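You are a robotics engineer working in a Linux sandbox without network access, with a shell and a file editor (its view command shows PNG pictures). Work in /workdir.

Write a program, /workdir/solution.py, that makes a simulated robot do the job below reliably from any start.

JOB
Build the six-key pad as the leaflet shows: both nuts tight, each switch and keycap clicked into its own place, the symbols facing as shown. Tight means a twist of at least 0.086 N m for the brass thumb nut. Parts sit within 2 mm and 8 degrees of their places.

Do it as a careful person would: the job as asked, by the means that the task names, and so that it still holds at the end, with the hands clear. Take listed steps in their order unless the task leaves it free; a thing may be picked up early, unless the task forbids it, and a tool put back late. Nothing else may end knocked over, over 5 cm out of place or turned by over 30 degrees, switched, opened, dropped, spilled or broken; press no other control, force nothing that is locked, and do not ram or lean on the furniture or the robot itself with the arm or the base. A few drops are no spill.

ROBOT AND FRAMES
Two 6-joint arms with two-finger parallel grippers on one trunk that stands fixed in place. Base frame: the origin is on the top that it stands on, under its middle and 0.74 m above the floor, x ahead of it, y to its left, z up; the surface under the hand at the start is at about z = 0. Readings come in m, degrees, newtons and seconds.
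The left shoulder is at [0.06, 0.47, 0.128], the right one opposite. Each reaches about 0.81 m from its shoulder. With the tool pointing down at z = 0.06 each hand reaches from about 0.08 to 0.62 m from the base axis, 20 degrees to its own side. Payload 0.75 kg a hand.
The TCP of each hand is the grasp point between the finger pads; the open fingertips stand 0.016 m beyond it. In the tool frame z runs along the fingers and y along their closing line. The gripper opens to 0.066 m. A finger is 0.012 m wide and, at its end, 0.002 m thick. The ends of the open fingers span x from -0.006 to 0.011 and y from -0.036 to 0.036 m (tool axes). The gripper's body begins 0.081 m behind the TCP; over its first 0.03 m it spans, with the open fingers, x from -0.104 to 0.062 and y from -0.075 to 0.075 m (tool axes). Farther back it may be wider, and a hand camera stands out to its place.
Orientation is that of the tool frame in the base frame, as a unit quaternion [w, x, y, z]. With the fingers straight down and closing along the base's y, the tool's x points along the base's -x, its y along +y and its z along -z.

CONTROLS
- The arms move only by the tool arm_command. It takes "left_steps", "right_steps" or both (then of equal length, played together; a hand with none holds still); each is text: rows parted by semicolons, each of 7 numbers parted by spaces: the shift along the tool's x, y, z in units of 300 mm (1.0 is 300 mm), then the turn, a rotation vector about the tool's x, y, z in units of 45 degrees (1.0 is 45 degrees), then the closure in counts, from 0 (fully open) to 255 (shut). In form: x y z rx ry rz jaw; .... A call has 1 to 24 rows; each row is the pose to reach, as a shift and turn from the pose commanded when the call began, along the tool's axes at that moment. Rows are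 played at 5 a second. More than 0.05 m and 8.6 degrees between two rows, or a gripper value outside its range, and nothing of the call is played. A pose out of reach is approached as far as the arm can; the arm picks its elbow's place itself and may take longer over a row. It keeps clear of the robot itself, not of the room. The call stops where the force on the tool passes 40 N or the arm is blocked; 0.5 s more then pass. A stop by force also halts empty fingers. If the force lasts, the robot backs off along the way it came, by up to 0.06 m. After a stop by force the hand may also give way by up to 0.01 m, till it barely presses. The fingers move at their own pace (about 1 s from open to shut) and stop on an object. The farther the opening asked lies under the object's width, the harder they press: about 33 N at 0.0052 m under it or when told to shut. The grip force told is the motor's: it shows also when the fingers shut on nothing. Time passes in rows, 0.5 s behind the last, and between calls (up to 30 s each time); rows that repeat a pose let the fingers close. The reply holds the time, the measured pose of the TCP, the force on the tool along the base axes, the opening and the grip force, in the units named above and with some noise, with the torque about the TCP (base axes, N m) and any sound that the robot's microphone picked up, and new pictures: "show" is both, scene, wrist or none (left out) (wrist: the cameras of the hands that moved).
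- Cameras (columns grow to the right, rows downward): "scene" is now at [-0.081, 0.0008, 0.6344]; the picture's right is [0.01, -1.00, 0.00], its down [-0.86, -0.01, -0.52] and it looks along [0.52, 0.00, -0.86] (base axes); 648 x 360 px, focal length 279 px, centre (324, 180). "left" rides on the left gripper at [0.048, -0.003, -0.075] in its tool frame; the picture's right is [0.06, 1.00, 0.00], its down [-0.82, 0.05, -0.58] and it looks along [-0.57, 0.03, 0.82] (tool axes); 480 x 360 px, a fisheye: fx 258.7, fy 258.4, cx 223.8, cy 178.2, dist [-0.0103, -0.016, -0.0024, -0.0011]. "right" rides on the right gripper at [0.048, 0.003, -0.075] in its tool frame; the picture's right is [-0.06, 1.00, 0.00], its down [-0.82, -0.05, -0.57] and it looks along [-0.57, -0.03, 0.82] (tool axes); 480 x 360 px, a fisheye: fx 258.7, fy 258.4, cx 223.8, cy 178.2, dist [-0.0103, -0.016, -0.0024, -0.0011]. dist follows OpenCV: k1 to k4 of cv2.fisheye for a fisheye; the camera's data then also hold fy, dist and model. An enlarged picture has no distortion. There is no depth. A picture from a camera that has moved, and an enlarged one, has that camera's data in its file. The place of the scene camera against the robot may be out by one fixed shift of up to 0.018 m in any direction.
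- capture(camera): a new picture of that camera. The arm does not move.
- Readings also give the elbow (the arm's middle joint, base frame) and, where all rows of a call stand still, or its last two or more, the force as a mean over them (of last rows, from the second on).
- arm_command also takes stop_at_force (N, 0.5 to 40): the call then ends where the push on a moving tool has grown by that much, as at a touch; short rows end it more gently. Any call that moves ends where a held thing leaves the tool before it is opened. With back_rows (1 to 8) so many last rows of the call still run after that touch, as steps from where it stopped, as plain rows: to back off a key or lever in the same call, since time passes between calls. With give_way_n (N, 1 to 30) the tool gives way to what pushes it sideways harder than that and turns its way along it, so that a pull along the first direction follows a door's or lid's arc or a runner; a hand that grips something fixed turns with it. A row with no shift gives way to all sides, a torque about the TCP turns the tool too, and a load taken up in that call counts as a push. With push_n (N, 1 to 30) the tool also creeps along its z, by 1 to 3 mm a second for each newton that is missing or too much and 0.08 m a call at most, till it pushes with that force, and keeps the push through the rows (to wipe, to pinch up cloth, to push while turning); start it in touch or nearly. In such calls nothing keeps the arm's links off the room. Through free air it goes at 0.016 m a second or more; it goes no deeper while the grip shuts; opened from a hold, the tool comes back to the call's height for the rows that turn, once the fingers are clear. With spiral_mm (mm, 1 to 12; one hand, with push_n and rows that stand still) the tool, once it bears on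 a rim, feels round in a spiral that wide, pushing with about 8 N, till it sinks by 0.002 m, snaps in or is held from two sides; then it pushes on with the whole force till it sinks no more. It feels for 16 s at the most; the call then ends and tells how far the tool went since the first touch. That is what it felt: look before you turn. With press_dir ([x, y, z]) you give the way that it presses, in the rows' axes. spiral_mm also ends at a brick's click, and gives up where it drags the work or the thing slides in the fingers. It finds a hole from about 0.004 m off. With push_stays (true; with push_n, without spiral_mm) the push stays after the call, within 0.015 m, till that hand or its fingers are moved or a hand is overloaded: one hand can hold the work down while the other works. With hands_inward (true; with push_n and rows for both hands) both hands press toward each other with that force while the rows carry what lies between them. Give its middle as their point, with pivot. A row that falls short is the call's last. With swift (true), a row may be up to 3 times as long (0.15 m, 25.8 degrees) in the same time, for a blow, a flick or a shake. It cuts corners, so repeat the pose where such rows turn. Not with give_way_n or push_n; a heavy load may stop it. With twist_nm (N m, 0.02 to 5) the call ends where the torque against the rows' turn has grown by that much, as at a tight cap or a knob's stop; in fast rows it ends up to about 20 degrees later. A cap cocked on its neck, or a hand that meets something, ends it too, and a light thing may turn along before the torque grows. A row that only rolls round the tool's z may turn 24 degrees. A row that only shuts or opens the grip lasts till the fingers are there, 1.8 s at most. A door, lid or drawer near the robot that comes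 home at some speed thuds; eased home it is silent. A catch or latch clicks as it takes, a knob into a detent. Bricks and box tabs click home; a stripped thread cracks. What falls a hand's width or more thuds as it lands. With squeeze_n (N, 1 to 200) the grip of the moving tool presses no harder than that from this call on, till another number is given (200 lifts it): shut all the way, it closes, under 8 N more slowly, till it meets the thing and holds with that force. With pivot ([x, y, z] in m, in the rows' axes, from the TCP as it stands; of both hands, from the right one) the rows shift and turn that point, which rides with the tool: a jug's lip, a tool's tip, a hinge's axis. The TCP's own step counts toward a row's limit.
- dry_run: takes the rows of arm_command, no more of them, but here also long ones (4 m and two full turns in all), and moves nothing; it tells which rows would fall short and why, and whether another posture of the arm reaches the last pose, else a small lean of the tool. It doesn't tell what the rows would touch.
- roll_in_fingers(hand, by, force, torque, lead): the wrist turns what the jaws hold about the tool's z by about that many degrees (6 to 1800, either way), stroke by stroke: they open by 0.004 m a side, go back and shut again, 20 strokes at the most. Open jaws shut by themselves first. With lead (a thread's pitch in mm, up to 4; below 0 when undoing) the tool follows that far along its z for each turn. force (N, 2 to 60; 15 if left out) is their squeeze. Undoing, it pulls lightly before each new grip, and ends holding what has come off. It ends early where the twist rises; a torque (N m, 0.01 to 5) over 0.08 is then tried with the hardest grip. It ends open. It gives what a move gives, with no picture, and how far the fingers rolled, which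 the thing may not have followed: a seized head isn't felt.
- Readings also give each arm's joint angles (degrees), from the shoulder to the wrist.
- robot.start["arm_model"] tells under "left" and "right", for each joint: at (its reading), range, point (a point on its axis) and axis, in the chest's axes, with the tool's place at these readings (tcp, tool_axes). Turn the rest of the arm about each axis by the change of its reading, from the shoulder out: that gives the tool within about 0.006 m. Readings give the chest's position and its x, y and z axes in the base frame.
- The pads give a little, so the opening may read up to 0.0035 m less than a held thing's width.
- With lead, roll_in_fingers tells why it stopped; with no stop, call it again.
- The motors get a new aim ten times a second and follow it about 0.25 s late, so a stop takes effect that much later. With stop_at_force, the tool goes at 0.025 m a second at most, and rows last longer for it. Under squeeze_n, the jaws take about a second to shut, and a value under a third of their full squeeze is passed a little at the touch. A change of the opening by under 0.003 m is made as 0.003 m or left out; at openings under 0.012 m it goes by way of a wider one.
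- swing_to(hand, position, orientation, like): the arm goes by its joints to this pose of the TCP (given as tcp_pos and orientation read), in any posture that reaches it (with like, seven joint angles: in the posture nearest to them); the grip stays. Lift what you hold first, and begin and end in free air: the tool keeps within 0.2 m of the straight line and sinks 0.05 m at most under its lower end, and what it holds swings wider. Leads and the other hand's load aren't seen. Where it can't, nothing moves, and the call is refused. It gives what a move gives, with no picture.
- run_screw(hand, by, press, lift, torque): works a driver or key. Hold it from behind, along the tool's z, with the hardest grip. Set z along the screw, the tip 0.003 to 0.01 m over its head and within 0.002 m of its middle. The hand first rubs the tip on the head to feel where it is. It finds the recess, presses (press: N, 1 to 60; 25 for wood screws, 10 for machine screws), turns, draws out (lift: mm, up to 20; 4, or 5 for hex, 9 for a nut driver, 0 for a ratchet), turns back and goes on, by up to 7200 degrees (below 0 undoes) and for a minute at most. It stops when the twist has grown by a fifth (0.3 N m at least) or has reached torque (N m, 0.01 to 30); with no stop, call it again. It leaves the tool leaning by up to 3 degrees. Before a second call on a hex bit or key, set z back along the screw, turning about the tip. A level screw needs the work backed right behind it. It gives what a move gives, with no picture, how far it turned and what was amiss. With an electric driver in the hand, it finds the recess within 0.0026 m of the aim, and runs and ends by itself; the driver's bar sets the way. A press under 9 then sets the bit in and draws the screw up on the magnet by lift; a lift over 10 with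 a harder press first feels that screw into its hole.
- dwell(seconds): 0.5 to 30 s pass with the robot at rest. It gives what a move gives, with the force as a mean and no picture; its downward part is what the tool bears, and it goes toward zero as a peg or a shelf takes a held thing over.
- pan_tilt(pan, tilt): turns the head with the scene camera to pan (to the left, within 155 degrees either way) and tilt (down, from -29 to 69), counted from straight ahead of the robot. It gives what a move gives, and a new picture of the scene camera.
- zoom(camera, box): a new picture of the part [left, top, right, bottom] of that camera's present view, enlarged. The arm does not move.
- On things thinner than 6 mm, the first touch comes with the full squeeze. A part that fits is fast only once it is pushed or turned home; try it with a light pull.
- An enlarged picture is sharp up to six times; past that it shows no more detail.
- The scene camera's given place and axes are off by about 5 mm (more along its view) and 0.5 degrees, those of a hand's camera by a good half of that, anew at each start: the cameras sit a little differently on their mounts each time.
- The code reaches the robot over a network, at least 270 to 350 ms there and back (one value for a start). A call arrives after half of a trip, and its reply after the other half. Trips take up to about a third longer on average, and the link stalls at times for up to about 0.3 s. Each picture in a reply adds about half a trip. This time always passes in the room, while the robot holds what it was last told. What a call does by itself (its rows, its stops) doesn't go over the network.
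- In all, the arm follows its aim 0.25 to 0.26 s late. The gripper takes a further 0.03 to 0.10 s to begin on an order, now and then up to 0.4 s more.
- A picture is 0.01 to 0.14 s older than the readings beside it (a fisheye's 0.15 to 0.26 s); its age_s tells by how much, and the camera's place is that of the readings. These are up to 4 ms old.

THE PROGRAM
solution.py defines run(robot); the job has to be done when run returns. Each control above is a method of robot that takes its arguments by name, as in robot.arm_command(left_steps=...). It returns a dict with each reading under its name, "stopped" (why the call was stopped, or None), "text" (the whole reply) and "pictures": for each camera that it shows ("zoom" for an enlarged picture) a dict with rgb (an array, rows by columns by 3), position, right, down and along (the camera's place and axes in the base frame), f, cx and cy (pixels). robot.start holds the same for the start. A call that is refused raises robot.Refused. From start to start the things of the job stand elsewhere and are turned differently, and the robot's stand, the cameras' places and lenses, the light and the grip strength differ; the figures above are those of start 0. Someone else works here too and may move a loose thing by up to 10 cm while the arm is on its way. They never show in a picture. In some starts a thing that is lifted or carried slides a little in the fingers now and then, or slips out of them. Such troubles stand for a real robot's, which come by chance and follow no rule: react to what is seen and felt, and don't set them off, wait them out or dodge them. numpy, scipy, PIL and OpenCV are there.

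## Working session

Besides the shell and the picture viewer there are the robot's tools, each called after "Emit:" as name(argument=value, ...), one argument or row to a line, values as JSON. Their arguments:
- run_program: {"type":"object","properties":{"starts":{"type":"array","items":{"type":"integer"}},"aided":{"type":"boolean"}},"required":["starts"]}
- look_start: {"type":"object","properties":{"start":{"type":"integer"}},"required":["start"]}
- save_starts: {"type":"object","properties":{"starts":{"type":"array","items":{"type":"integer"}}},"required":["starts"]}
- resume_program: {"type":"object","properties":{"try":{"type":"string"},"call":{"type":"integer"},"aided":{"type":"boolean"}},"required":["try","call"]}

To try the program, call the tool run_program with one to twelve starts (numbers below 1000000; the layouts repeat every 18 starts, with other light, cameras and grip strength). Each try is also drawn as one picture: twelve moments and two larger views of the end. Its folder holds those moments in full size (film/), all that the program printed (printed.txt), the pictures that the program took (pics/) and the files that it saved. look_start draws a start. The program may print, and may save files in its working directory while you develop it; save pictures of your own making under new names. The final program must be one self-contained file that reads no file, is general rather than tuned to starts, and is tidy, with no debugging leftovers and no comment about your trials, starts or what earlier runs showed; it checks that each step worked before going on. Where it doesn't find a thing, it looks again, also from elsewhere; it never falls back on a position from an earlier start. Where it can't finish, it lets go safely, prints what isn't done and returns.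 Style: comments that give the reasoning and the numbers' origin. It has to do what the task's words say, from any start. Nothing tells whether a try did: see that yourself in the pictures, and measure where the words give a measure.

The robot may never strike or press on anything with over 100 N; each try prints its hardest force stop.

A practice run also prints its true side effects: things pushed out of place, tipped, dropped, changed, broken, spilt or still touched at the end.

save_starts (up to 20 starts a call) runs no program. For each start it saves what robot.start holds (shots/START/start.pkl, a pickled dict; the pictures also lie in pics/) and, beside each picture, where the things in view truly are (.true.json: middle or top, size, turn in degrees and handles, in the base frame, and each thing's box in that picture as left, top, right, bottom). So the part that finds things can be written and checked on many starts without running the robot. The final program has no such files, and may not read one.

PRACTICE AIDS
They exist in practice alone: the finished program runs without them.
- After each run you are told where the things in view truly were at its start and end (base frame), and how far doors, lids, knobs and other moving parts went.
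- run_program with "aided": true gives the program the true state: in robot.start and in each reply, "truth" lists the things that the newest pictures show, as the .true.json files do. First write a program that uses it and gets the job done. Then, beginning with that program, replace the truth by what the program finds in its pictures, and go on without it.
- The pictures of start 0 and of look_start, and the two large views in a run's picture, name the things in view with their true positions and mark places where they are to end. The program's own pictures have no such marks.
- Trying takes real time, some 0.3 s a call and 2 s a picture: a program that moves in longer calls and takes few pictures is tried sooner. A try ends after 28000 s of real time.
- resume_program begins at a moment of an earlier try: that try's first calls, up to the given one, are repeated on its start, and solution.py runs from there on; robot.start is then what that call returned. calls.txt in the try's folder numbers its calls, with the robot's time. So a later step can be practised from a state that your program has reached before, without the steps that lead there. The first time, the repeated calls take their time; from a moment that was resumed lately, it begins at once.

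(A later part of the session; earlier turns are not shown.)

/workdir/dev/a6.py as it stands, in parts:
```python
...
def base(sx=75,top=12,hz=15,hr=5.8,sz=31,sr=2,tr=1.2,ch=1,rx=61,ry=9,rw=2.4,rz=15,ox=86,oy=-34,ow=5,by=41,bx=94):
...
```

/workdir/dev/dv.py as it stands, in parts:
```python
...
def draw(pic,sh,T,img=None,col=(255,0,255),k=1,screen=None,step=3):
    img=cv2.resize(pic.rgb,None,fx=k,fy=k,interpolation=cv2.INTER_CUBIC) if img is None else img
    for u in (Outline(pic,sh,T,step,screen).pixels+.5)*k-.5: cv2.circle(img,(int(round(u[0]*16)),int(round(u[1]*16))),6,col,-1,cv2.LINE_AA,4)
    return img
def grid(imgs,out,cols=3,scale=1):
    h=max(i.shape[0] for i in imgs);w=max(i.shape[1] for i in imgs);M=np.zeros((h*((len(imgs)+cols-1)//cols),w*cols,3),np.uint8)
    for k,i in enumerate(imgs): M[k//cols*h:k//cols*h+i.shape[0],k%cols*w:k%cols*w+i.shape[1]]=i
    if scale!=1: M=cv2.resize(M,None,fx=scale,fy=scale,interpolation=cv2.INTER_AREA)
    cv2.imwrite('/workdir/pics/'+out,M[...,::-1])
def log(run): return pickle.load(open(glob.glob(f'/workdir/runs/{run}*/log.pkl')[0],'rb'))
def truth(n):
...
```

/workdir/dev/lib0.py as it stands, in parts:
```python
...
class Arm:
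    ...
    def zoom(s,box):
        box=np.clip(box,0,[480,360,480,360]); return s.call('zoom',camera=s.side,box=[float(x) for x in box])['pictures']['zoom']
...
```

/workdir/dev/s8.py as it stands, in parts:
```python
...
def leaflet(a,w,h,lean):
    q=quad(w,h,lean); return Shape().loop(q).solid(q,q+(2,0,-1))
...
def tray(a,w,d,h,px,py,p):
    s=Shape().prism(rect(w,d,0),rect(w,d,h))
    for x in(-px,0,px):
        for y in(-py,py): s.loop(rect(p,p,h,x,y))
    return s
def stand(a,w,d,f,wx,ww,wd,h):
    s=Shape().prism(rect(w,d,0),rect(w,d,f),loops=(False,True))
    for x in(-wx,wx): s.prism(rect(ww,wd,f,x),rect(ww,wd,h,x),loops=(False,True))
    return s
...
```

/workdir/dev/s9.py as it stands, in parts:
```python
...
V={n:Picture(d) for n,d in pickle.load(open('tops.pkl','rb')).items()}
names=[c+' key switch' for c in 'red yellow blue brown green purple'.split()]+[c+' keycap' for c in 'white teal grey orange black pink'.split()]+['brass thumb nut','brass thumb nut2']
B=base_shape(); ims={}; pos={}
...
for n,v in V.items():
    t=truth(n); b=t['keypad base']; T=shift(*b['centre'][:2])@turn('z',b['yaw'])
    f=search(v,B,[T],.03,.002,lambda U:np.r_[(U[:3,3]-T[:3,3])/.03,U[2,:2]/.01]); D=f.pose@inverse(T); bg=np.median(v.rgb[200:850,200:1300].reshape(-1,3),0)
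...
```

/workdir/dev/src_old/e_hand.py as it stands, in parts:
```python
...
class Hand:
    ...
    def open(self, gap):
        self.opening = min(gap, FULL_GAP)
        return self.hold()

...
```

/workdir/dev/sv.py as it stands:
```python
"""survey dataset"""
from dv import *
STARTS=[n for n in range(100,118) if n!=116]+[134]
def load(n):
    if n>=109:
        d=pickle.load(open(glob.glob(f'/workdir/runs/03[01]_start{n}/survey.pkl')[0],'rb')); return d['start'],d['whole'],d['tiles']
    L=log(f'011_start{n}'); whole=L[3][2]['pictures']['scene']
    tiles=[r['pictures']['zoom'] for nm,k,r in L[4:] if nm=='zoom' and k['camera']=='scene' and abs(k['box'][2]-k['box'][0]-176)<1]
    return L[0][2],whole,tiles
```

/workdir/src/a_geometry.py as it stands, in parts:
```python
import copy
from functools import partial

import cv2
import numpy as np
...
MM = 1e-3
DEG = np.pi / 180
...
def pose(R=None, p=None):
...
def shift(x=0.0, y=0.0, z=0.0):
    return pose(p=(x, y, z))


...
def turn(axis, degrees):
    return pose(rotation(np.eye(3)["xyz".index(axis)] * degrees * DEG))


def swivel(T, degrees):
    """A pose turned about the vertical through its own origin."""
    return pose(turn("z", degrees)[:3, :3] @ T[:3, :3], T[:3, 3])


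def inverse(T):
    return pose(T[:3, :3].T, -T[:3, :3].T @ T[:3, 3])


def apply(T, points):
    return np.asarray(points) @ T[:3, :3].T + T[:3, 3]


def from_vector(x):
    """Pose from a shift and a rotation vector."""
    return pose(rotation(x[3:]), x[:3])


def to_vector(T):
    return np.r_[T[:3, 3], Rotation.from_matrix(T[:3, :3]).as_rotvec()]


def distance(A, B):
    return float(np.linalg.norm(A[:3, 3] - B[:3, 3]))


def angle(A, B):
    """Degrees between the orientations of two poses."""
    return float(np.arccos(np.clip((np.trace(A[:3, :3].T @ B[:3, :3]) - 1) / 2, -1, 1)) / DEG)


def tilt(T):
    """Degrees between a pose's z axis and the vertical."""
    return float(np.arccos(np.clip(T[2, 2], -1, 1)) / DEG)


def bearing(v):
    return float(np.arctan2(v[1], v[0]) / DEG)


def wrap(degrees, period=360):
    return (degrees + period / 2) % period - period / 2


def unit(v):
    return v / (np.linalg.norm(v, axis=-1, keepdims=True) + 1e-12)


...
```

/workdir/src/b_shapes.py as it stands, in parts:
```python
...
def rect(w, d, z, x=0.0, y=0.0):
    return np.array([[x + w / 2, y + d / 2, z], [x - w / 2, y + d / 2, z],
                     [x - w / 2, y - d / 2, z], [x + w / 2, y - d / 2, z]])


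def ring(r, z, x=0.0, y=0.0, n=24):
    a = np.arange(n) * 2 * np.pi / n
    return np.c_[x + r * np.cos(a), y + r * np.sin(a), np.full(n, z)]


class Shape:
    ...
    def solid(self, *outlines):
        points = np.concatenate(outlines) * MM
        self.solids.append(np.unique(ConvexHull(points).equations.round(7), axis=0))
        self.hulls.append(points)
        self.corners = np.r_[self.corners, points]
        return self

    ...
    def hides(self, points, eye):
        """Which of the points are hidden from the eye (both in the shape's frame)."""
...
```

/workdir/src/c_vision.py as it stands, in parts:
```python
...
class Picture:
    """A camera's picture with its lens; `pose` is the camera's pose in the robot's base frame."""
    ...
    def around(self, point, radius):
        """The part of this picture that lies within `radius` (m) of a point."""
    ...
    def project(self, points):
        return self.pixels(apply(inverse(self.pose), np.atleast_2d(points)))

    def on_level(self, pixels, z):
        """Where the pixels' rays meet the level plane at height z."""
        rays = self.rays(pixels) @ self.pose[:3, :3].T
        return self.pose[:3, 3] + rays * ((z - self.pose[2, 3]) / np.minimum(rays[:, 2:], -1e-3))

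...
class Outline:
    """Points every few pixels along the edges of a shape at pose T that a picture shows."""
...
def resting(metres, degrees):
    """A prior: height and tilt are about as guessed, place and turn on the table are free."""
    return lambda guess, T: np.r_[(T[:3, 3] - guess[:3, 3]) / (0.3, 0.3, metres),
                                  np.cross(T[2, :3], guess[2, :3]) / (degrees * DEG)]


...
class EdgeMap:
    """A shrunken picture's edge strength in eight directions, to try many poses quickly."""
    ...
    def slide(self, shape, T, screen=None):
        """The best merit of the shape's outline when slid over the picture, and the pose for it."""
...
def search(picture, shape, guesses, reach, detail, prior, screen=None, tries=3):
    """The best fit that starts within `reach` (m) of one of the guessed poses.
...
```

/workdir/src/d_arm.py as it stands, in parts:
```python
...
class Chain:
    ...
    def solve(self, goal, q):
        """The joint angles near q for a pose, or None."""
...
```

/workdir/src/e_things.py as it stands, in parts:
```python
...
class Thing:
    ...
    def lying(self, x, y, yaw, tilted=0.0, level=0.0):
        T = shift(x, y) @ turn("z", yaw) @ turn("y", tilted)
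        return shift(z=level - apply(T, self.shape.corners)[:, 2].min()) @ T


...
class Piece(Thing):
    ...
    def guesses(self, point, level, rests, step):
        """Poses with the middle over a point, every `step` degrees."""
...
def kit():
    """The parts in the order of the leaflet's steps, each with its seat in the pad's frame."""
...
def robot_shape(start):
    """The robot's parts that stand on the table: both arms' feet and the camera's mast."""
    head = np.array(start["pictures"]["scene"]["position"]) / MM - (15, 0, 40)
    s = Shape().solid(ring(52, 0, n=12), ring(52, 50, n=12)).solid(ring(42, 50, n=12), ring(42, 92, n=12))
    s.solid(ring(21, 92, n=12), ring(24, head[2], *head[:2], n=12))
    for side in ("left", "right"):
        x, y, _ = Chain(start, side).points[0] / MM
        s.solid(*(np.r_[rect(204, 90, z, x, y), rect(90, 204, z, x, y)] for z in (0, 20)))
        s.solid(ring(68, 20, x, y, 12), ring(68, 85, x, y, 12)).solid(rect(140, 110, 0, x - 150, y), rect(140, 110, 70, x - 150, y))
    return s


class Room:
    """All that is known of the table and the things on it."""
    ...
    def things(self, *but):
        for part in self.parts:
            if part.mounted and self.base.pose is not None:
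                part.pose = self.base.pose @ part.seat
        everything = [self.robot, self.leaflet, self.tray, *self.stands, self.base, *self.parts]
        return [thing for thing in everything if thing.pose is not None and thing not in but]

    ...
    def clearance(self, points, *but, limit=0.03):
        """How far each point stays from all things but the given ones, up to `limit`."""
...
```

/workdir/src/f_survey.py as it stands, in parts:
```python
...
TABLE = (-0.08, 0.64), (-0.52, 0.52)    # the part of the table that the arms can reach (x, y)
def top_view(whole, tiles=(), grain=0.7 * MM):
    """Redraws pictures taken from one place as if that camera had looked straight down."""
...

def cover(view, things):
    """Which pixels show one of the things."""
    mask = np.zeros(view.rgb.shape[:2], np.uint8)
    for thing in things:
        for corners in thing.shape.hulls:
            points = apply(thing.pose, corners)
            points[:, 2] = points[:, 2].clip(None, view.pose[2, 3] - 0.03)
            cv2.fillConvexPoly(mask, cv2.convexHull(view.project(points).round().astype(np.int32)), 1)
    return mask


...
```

View /workdir/pics/s10.png

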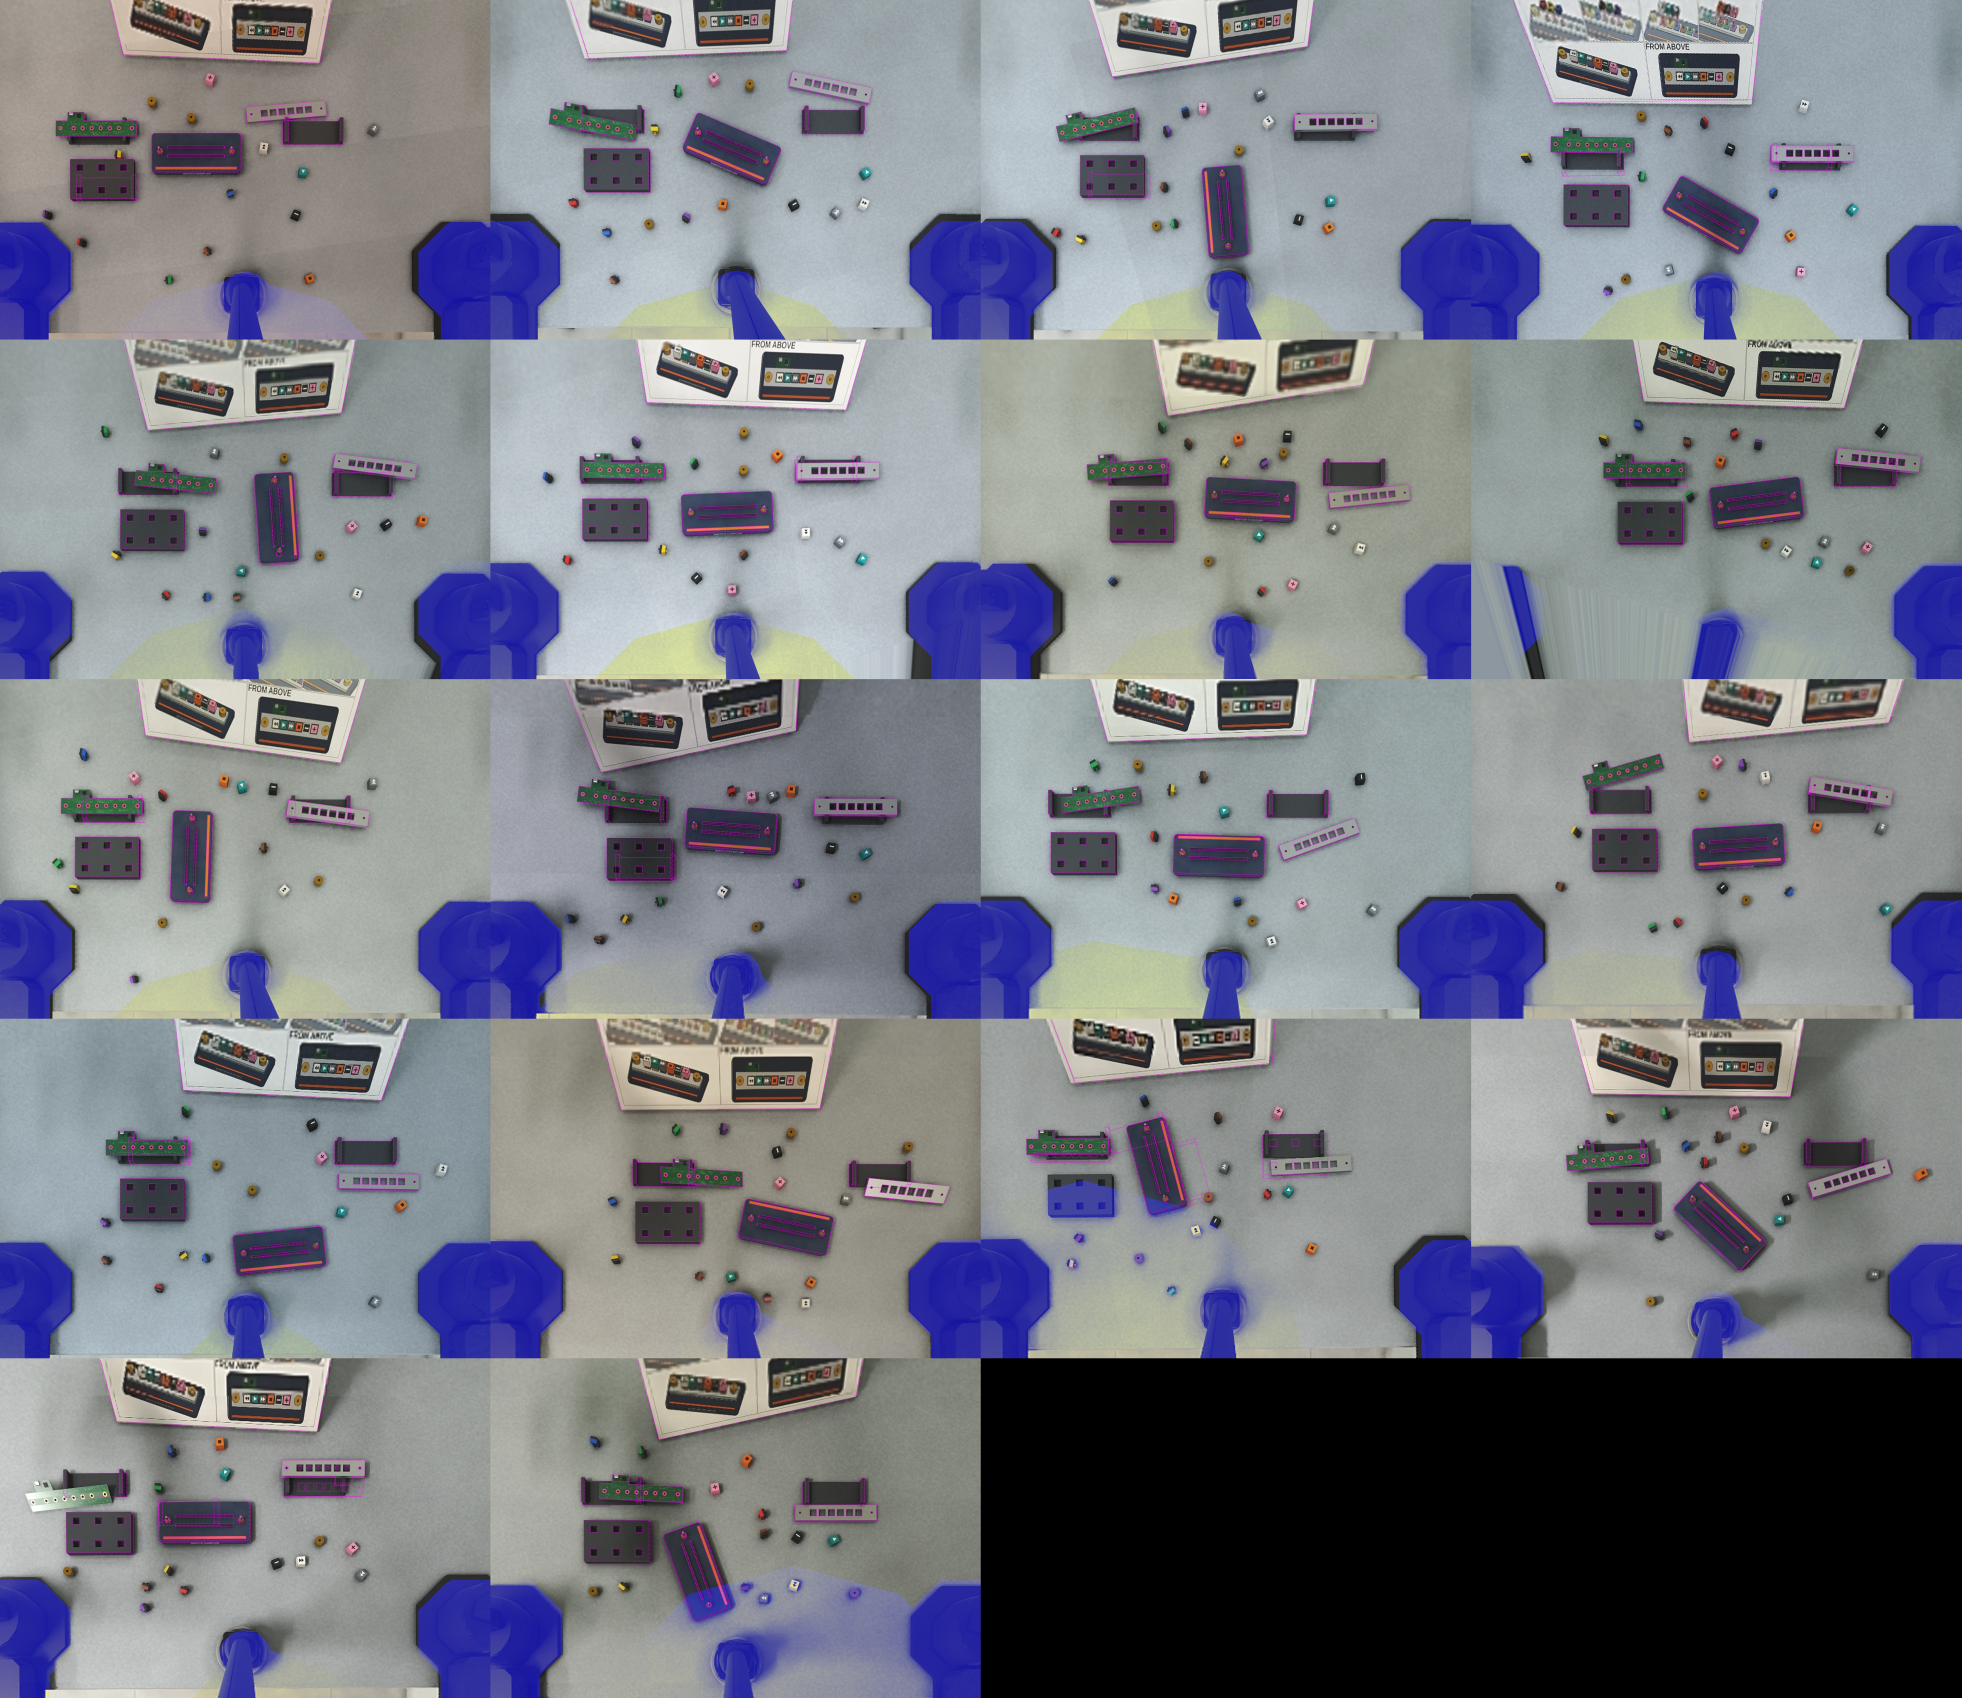

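```bash
cd /workdir; python3 - <<'E'
p='/workdir/src/e_things.py'; s=open(p).read()
s=s.replace('''    head = np.array(start["pictures"]["scene"]["position"]) / MM - (15, 0, 40)
''','').replace("s.solid(ring(21, 92, n=12), ring(24, head[2], *head[:2], n=12))","s.solid(ring(21, 92, n=12), ring(24, 400, -70, n=12))")
s=s.replace('''        s.solid(ring(68, 20, x, y, 12), ring(68, 85, x, y, 12)).solid(rect(140, 110, 0, x - 150, y), rect(140, 110, 70, x - 150, y))
''','''        s.solid(ring(68, 20, x, y, 12), ring(68, 85, x, y, 12))
        s.solid(*(rect(140, 110, z, x - 150, y) for z in (0, 70)))
''')
open(p,'w').write(s)
p='/workdir/src/f_survey.py'; s=open(p).read()
s=s[:s.index('def cover(')]+'''def cover(view, things, margin=2):
    """Which pixels show one of the things, or lie within `margin` pixels of one."""
    mask = np.zeros(view.rgb.shape[:2], np.uint8)
    for thing in things:
        for corners in thing.shape.hulls:
            points = apply(thing.pose, corners)
            points[:, 2] = points[:, 2].clip(None, view.pose[2, 3] - 0.03)
            cv2.fillConvexPoly(mask, cv2.convexHull(view.project(points).round().astype(np.int32)), 1)
    return cv2.dilate(mask, np.ones((2 * margin + 1,) * 2, np.uint8))


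def table_colour(view, things):
    """The bare table's colour at each pixel: the median over 12 cm, large things left out."""
    rgb = view.rgb.copy()
    taken = cover(view, things, 6) > 0
    rgb[taken] = np.median(rgb[~taken][::17], axis=0)
    small = cv2.medianBlur(cv2.resize(rgb, None, fx=1 / 8, fy=1 / 8, interpolation=cv2.INTER_AREA), 21)
    return cv2.resize(small, rgb.shape[1::-1]).astype(np.float32) + 1


def find_large(view, thing, taken, prior, level=0.0, rolls=(0,), pitches=(0,)):
    """The best fit of a large thing anywhere in a top view, but on the things already `taken`."""
    middle = shift(*np.mean(TABLE, axis=1), level)
    grain = view.grain(middle[:3, 3])
    # With steps of 4 degrees, the ends of these things are off by 3 mm at the most.
    edges = EdgeMap(view, 3 * MM / grain, 0.45 / grain, cover(view, taken))
    found = [(*edges.slide(thing.shape, middle @ turn("z", yaw) @ turn("x", roll)), roll)
             for yaw in range(0, 360 // thing.turns, 4) for roll in rolls[::2]]
    places = []
    for _, T, roll in sorted(found, key=lambda found: -found[0]):
        T = T @ turn("x", -roll)
        if len(places) < 4 and all(distance(T, other) > 0.02 or angle(T, other) > 15 for other in places):
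            places.append(T)
    return max((search(view.around(T[:3, 3], thing.shape.radius + 0.05), thing.shape,
                       [swivel(T, yaw) @ turn("y", pitch) @ turn("x", roll)
                        for yaw in range(-6, 7, 2) for roll in rolls for pitch in pitches],
                       0.025, 1.2 * MM, prior) for T in places), key=lambda fit: fit.share)


def find_stand(view, stand, room):
    """Boards hide most of a stand's edges, so it is found as a dark patch of its size."""
    shade = (view.smooth / table_colour(view, room.things())).mean(2)
    dark = np.clip(0.62 - shade, -0.15, 0.15) * (1 - cover(view, room.things()))
    dark = cv2.resize(dark.astype(np.float32), None, fx=1 / 3, fy=1 / 3, interpolation=cv2.INTER_AREA)
    best = 0.0, None
    for yaw in range(0, 180, 3):
        patch = np.zeros((91, 91), np.float32)
        for extra, value in ((8, -1), (0, 1)):
            corners = apply(turn("z", yaw), rect(131 + extra, 54 + extra, 0) * MM)
            cv2.fillConvexPoly(patch, np.round(45 - corners[:, 1::-1] / 3 / view.grain((0, 0, 0))).astype(np.int32), value)
        _, merit, _, pixel = cv2.minMaxLoc(cv2.filter2D(dark, -1, patch, borderType=cv2.BORDER_CONSTANT))
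        if merit > best[0]:
            best = merit, stand.lying(*view.on_level(np.multiply(pixel, 3) + 1, 4 * MM)[0, :2], yaw)
    if best[0] < 15:        # a quarter of a stand scores about 50
        return None
    T = best[1]
    return search(view.around(T[:3, 3], 0.12), stand.shape, [swivel(T, yaw) for yaw in range(-4, 5, 2)], 8 * MM, MM,
                  resting(MM, 0.3), room.screen(T[:3, 3], 0.07)).pose


def unexplained(view, room):
    """The middles of the patches of edges that no known thing accounts for, strongest first."""
    root = 8 * np.sqrt(view.smooth + 8)
    slope = ((cv2.Sobel(root, -1, 1, 0) ** 2 + cv2.Sobel(root, -1, 0, 1) ** 2) / 64).sum(2)
    edges = slope ** 2 / (slope ** 2 + 12.0 ** 2)
    for thing in room.things(room.robot):
        for pixel in Outline(view, thing.shape, thing.pose, 2).pixels:
            cv2.circle(edges, pixel.round().astype(int).tolist(), 4, 0, -1)
    edges *= 1 - cover(view, [t for t in room.things() if t in (room.robot, room.leaflet) or t in room.parts], 3)
    density = cv2.GaussianBlur(edges, (0, 0), 6.5 * MM / view.grain((0, 0, 0)))
    while True:
        _, peak, _, pixel = cv2.minMaxLoc(density)
        if peak < 0.05:
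            return
        yield pixel
        cv2.circle(density, pixel, round(0.02 / view.grain((0, 0, 0))), 0, -1)


def colour_misfit(seen, own):
    """0 for a match and about 1 for the nearest other colour. Shade and glare spare the hue."""
    (light, chroma), (own_light, own_chroma) = ((c.mean(), c - c.mean()) for c in (seen + 1, own))
    vivid, own_vivid = np.linalg.norm(chroma) / light, np.linalg.norm(own_chroma) / own_light
    hue = np.arccos(np.clip(unit(chroma) @ unit(own_chroma), -1, 1)) / DEG * min(1, own_vivid / 0.3) ** 2
    return float(np.linalg.norm([hue / 16, (vivid - own_vivid) / 0.5, np.log(light / own_light) / 0.6]))


def find_pieces(view, room, pieces, rests):
    """Fits a nut, a switch and a cap to each patch, and shares the patches out by fit and colour."""
    table = table_colour(view, room.things())
    costs, poses = [], []
    for pixel in islice(unexplained(view, room), len(pieces) + 10):
        ray = np.concatenate([view.on_level(pixel, z * MM) for z in range(40, -1, -1)])
        level = max(ray[room.clearance(ray) < 0, 2], default=0.0)
        point = view.on_level(pixel, level + 7 * MM)[0]
        part, screen, tried = view.around(point, 0.035), room.screen(point, 0.02), {}
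        for piece in pieces:
            if type(piece) not in tried:
                fit = search(part, piece.blank, piece.guesses(point, level, piece.rests[:rests], 15), 7 * MM, 0.8 * MM,
                             resting(MM, 1.5), screen)
                paint = piece.paint[~piece.blank.hides(piece.paint, apply(inverse(fit.pose), view.pose[:3, 3]))]
                u, v = np.clip(view.project(apply(fit.pose, paint)), 0, (view.width - 1, view.height - 1)).round().astype(int).T
                tried[type(piece)] = fit, np.median(100 * view.smooth[v, u] / table[v, u], axis=0)
        found = [tried[type(piece)] for piece in pieces]
        costs.append([colour_misfit(colour, piece.colour) + 4 * (1 - fit.share) for piece, (fit, colour) in zip(pieces, found)])
        poses.append([fit.pose for fit, _ in found])
        DBG.append((point,tried))
    costs = np.reshape(costs, (-1, len(pieces)))
    DBG.append(costs)
    for i, k in zip(*linear_sum_assignment(np.minimum(costs, 4))):
        pieces[k].cost=costs[i,k]; pieces[k].i=i
        if costs[i, k] < 4:
            pieces[k].pose = poses[i][k]
DBG=[]


# ---------------------------------------------------------------- calibration

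class Sighting:
    """A fit of a landmark (a thing that lies flat on the table) by a camera that stood at `stance`."""

    def __init__(self, camera, stance, landmark, picture, fit):
        self.camera, self.stance, self.landmark = camera, stance, landmark
        self.view = inverse(picture.pose) @ fit.pose
        self.root = 3 * np.linalg.cholesky(fit.information + np.eye(6)).T

    def misfit(self, T):
        return self.root @ to_vector(inverse(self.camera.viewpoint(self.stance) @ self.view) @ T)


def calibrate(sightings):
    """Finds the errors of the cameras and arms, and the landmarks' places, that best fit all sightings.

    Returns each sighting's misfit in standard deviations.
    """
    cameras, marks = (list(dict.fromkeys(getattr(s, name) for s in sightings)) for name in ("camera", "landmark"))
    starts = [mark.lying(*mark.pose[:2, 3], bearing(mark.pose[:3, 0])) for mark in marks]
    ends = np.cumsum([len(camera.ERRORS) for camera in cameras])

    def misfits(x):
        *errors, places = np.split(x, ends)
        for camera, sizes in zip(cameras, errors):
            camera.set_errors(sizes * camera.ERRORS)
        for mark, T, (dx, dy, yaw) in zip(marks, starts, places.reshape(-1, 3)):
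            mark.pose = shift(dx * 0.1, dy * 0.1) @ swivel(pose(T[:3, :3], (*T[:2, 3], 0)), yaw * 10)
        return np.array([s.misfit(s.landmark.pose) for s in sightings])

    x, weights = np.zeros(ends[-1] + 3 * len(marks)), np.ones((len(sightings), 1))
    for _ in range(6):
        now, unity = misfits(x), np.eye(len(x))
        J = np.stack([((misfits(x + step * 1e-5) - now) * weights).ravel() / 1e-5 for step in unity], 1)
        x = x - np.linalg.solve(J.T @ J + unity, J.T @ (now * weights).ravel() + x)
        sizes = np.sqrt((misfits(x) ** 2).mean(1))
        weights = 1 / np.sqrt(1 + (sizes[:, None] / 2) ** 2)
    return sizes


class Head:
    """The scene camera. It is turned once and then stays, so that one correction holds for it."""

    ERRORS = np.r_[[10 * MM] * 3, [0.5 * DEG] * 3]

    def __init__(self, robot):
        self.robot, self.correction, self.centre = robot, np.eye(4), np.eye(4)
        self.sightings = []

    def set_errors(self, x):
        self.correction = self.centre @ from_vector(x) @ inverse(self.centre)

    def viewpoint(self, given):
        return self.correction @ given

    def view(self):
        """A top view of the table, from enlarged pictures that each hold about 0.45 by 0.25 m."""
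        whole = Picture(self.robot.capture(camera="scene")["pictures"]["scene"])
        self.centre = shift(*whole.pose[:3, 3])
        size, tile = np.array([whole.width, whole.height]), np.array([176, 98])
        pixels = whole.project([(x, y, 0) for x in (-0.05, 0.56) for y in (-0.48, 0.48)])
        low, high = pixels.min(0).clip(0, size), pixels.max(0).clip(0, size)
        us, vs = (np.linspace(a, b - t, int(np.ceil((b - a) / (t - 4)))) for a, b, t in zip(low, high, tile))
        tiles = [Picture(self.robot.zoom(camera="scene", box=[u, v, u + tile[0], v + tile[1]])["pictures"]["zoom"])
                 for v in vs for u in us]
        for picture in (whole, *tiles):
            picture.pose = self.viewpoint(picture.pose)
        return top_view(whole, tiles)
'''
open(p,'w').write(s)
p='/workdir/src/a_geometry.py'; s=open(p).read()
s=s.replace('from functools import partial\n','from functools import partial\nfrom itertools import islice\n')
open(p,'w').write(s)
E
cat > dev/s10.py <<'E'
from sv import *
from f_survey import *
import time,f_survey
V={n:Picture(d) for n,d in pickle.load(open('tops.pkl','rb')).items()}; ims=[]; rooms={}
for n,v in V.items():
    room=Room(load(n)[0]); t0=time.time(); out=[]; im=v.rgb.copy(); head=Head(None); head.centre=shift(*v.pose[:3,3])
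    g=[shift(.48,0)@turn('z',a) for a in range(-30,31,2)]
    f=search(v,room.leaflet.shape,g,.2,3*MM,resting(6*MM,.5)); room.leaflet.pose=f.pose; out.append(f.share)
    S=[]
    for th in (room.base,room.tray):
        f=find_large(v,th,room.things(),resting(10*MM,1)); th.pose=f.pose; out.append(f.share); S.append(Sighting(head,v.pose,th,v,f))
    sz=calibrate(S); v.pose=head.viewpoint(v.pose)
    f=search(v,room.leaflet.shape,g,.2,3*MM,resting(2*MM,.3)); room.leaflet.pose=f.pose
    for th in room.parts[1::-1]:
        f=find_large(v,th,room.things(),resting(8*MM,15),.008,(-30,-15,0,15,30),(-6,0,6)); th.pose=f.pose; out.append(f.share)
    for th in room.stands: th.pose=find_stand(v,th,room)
    for th in room.things(room.robot): draw(v,th.shape,th.pose,im,step=4)
    im[cover(v,[room.robot])>0,2]=160
    print(n,np.array(out),sz,round(time.time()-t0,1),np.array([(p.pose[2,3]*1e3,tilt(p.pose)) for p in room.parts[:2]]).ravel(),np.array([inverse(room.tray.pose)@s.pose for s in room.stands])[:,:2,3].ravel()*1e3); ims.append(im); rooms[n]=room,v
grid(ims,'s10.png',4,.33); pickle.dump(rooms,open('rooms.pkl','wb'))
E
cd dev; python3 s10.py
```

```text
100 [0.95 0.83 1.   0.9  0.85] [0.13 0.21] 7.5 [8.87 0.69 5.06 2.18] [-448.16 -103.11    9.62 -103.17]
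101 [0.85 0.83 0.99 0.9  0.87] [0.1  0.14] 7.2 [7.87 6.66 4.42 1.54] [-449.06 -103.32    9.13 -103.75]
102 [0.96 0.87 0.99 0.97 0.84] [0.33 0.16] 7.6 [11.17  0.39  8.82  1.37] [   8.97 -103.   -448.74 -103.11]
103 [0.52 0.93 1.   0.94 0.87] [0.13 0.12] 7.4 [9.07 1.   8.96 0.92] [   9.08 -103.21 -448.17 -103.12]
104 [0.78 0.69 0.99 0.95 0.86] [0.51 0.8 ] 7.4 [9.73 1.03 3.82 6.03] [-445.53 -101.51    9.92 -102.42]
105 [0.98 0.82 0.99 0.95 0.84] [0.21 0.31] 7.5 [9.48 0.96 9.46 1.35] [-649.05  283.07    9.86 -103.43]
106 [0.74 0.77 0.99 0.98 0.86] [0.42 0.29] 7.3 [10.64  0.43  4.79  1.06] [-448.3  -103.46    9.31 -103.35]
107 [0.95 0.83 0.99 0.95 0.85] [0.19 0.15] 7.2 [10.39  0.71  8.15  1.41] [-448.32 -103.28    9.38 -103.2 ]
108 [0.96 0.75 0.99 0.99 0.84] [0.95 1.32] 7.1 [11.15  0.66  6.88  0.35] [   9.16 -102.62 -445.95 -101.72]
109 [0.92 0.8  0.99 0.95 0.87] [0.23 0.42] 6.1 [8.37 1.12 9.98 1.19] [   9.42 -103.34 -449.   -102.61]
110 [0.88 0.83 0.99 0.98 0.84] [0.23 0.17] 6.7 [9.53 6.3  6.48 1.73] [-448.73 -103.05    9.67 -103.25]
111 [0.84 0.81 0.99 0.93 0.91] [0.39 0.33] 6.8 [3.64 2.97 8.92 1.38] [   9.61 -103.6  -448.23 -103.23]
112 [0.91 0.87 0.99 0.96 0.83] [0.22 0.12] 6.5 [9.7  0.9  6.26 2.15] [-447.61 -102.98    9.63 -102.86]
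113 [0.9  0.75 0.99 0.97 0.91] [0.22 0.32] 6.8 [ 9.69  7.66  9.22 30.32] [-447.26 -102.94   10.26 -103.56]
114 [0.68 0.85 0.99 0.97 0.87] [0.09 0.21] 7.2 [9.02 0.76 6.36 2.12] [-448.23 -103.19    9.02 -103.51]
115 [0.9  0.68 0.99 0.86 0.86] [1.49 1.24] 6.8 [11.48  0.4   3.26  1.46] [-446.73 -102.61    2.38 -102.99]
117 [0.87 0.8  0.99 0.99 0.94] [0.12 0.28] 6.2 [ 6.63 34.81 11.03  1.94] [-449.21 -102.95    9.58 -103.78]
134 [0.89 0.67 0.99 0.88 0.85] [0.12 0.2 ] 6.1 [8.92 1.18 6.7  1.89] [-448.6  -103.45    9.86 -103.31]
```

```bash
cd /workdir; python3 - <<'E'
p='/workdir/src/f_survey.py'; s=open(p).read()
s=s.replace("* (1 - cover(view, room.things()))\n    dark","* (1 - cover(view, room.things())) * (1 - cover(view, [room.robot], 35))\n    dark")
open(p,'w').write(s)
E
sed -i 's/resting(8\*MM,15)/resting(30*MM,15)/; s/^    print(n,np.array(out).*; ims.append/    print(n,np.array([(p.pose[2,3]*1e3,tilt(p.pose)) for p in room.parts[:2]]).ravel(),np.array([inverse(room.tray.pose)@s.pose for s in room.stands])[:,:2,3].ravel().round(3)*1e3); ims.append/' dev/s10.py
cat > dev/s11.py <<'E'
from sv import *
from f_survey import *
import time,f_survey
rooms=pickle.load(open('rooms.pkl','rb')); ims=[]; col={}
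for n,(room,v) in rooms.items():
    t0=time.time(); f_survey.DBG.clear(); room.parts[2:]=kit()[2:]; P=room.parts[2:]; find_pieces(v,room,P,1); C=f_survey.DBG[-1]
    t=truth(n); b=t['keypad base']; D=shift(*b['centre'][:2])@turn('z',b['yaw'])@inverse(room.base.pose); bad=[]; errs=[]; marg=[]
    for k,p in enumerate(P):
        if p.pose is None: bad.append(p.name+' none'); continue
        col.setdefault(p.name.replace('left','').replace('right',''),[]).append(f_survey.DBG[p.i][1][type(p)][1])
        marg.append(min(np.delete(C[:,k],[q.i for q in P if np.array_equal(q.colour,p.colour)]))-p.cost)
        key=p.name.replace(' switch',' key switch'); c=[t[x] for x in t if x==key or ('nut' in key and 'nut' in x)]
        if not c: continue
        T=D@p.pose; e,x=min((np.linalg.norm(apply(T,p.middle)[:2]-x['centre'][:2]),i) for i,x in enumerate(c)); errs.append(e*1e3)
        dy=wrap(bearing(T[:3,2])-c[x]['yaw']) if 'switch' in key else wrap(bearing(T[:3,0])-c[x]['yaw'],90) if 'cap' in key else 0
        if e>.005 or abs(dy)>8: bad.append((p.name,round(e*1e3),round(dy)))
        im=draw(v.around(T[:3,3]*0+p.pose[:3,3],.02),p.blank,p.pose,k=2,step=1.5); 
    print(n,len(C),'cost',round(max(p.cost for p in P),2),'margin',round(min(marg),2),P[np.argmin(marg)].name,'err',round(np.median(errs),1),round(max(errs),1),round(time.time()-t0,1),bad)
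for k,c in col.items(): print(k,np.median(c,0).round(),np.std(c,0).round())
pickle.dump(rooms,open('rooms2.pkl','wb'))
E
cd dev; python3 s10.py;  python3 s11.py
```

```text
100 [11.4   0.26 -1.89  0.33] [-448. -103.   10. -103.]
101 [10.31  6.16 -0.02  0.41] [-449. -103.    9. -104.]
102 [12.25  0.16 15.74  0.38] [   9. -103. -449. -103.]
103 [12.48  0.59 11.32  0.2 ] [   9. -103. -448. -103.]
104 [10.37  0.86  1.45  6.64] [-446. -102.   10. -102.]
105 [13.62  0.44 14.98  0.62] [  10. -103. -449. -103.]
106 [11.63  0.19  2.48  0.65] [-448. -103.    9. -103.]
107 [12.63  0.25 12.59  0.26] [-448. -103.    9. -103.]
108 [11.68  0.64  8.71  1.02] [   9. -103. -446. -102.]
109 [11.07  0.55 12.02  0.69] [   9. -103. -449. -103.]
110 [13.36  6.9   3.73  1.06] [-449. -103.   10. -103.]
111 [ 1.47  2.74 12.05  0.63] [  10. -104. -448. -103.]
112 [13.28  0.1   1.24  0.99] [-448. -103.   10. -103.]
113 [ 9.96  7.66  8.51 30.25] [-447. -103.   10. -104.]
114 [11.97  0.26  0.68  0.84] [-448. -103.    9. -104.]
115 [11.74  0.38  0.27  0.89] [-447. -103.    2. -103.]
117 [ 5.79 34.82 13.36  1.28] [-449. -103.   10. -104.]
134 [12.46  0.49  2.69  0.95] [-449. -103.   10. -103.]
100 24 cost 1.92 margin 0.19 white keycap err 1.4 2.3 2.1 []
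101 24 cost 1.91 margin 0.35 grey keycap err 0.9 3.2 2.5 []
102 24 cost 1.92 margin 0.29 brown switch err 0.8 2.3 2.2 []
103 24 cost 1.84 margin 0.11 white keycap err 2.4 3.2 2.2 []
104 24 cost 1.74 margin 0.03 white keycap err 3.1 4.7 2.4 []
105 24 cost 2.28 margin 0.23 grey keycap err 1.2 2.1 2.5 []
106 24 cost 2.14 margin -0.03 brown switch err 0.7 1.9 2.3 []
107 24 cost 1.8 margin 0.07 white keycap err 0.8 2.0 2.4 []
108 24 cost 2.96 margin 0.36 white keycap err 2.4 5.8 2.4 [('grey keycap', 6, -1)]
109 24 cost 1.81 margin 0.0 right thumb nut err 0.8 1.2 2.3 []
110 24 cost 2.47 margin 0.48 grey keycap err 1.9 3.1 2.4 []
111 24 cost 1.93 margin 0.32 white keycap err 1.0 3.0 2.6 []
112 24 cost 1.67 margin 0.29 brown switch err 1.3 3.3 2.1 []
113 24 cost 2.36 margin 0.24 white keycap err 1.4 2.5 2.5 []
114 24 cost 2.12 margin -0.06 white keycap err 2.1 3.7 2.3 []
115 24 cost 1.6 margin 0.13 grey keycap err 1.3 3.7 2.4 []
117 24 cost 2.22 margin 0.46 white keycap err 0.6 1.9 2.3 []
134 24 cost 2.01 margin 0.13 white keycap err 0.9 2.2 2.4 []
 thumb nut [87. 61. 21.] [8. 6. 2.]
red switch [104.  33.  31.] [9. 6. 6.]
yellow switch [114.  94.  28.] [11. 10.  6.]
blue switch [32. 51. 94.] [3. 5. 9.]
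brown switch [67. 41. 31.] [7. 6. 6.]
green switch [31. 79. 47.] [6. 9. 7.]
purple switch [69. 40. 87.] [7. 5. 8.]
white keycap [147. 141. 136.] [7. 7. 7.]
teal keycap [27. 88. 86.] [1. 4. 5.]
grey keycap [75. 76. 77.] [2. 2. 3.]
orange keycap [137.  73.  30.] [5. 3. 2.]
black keycap [27. 28. 27.] [1. 1. 1.]
pink keycap [146.  98. 114.] [8. 4. 5.]
```

```bash
cd /workdir; cat > dev/s12.py <<'E'
from sv import *
from f_survey import *
rooms=pickle.load(open('rooms2.pkl','rb')); ims=[]
for n in (104,108,115,101):
    room,v=rooms[n]; p=v.around(apply(room.base.pose,(0,0,.015)),.105); p.rgb=(255*(p.rgb/255.)**.55).astype(np.uint8)
    ims.append(draw(p,room.base.shape,room.base.pose,k=2.8,step=4))
grid(ims,'s12.png',2)
E
cd dev; python3 s12.py
```

```text
(no output)
```

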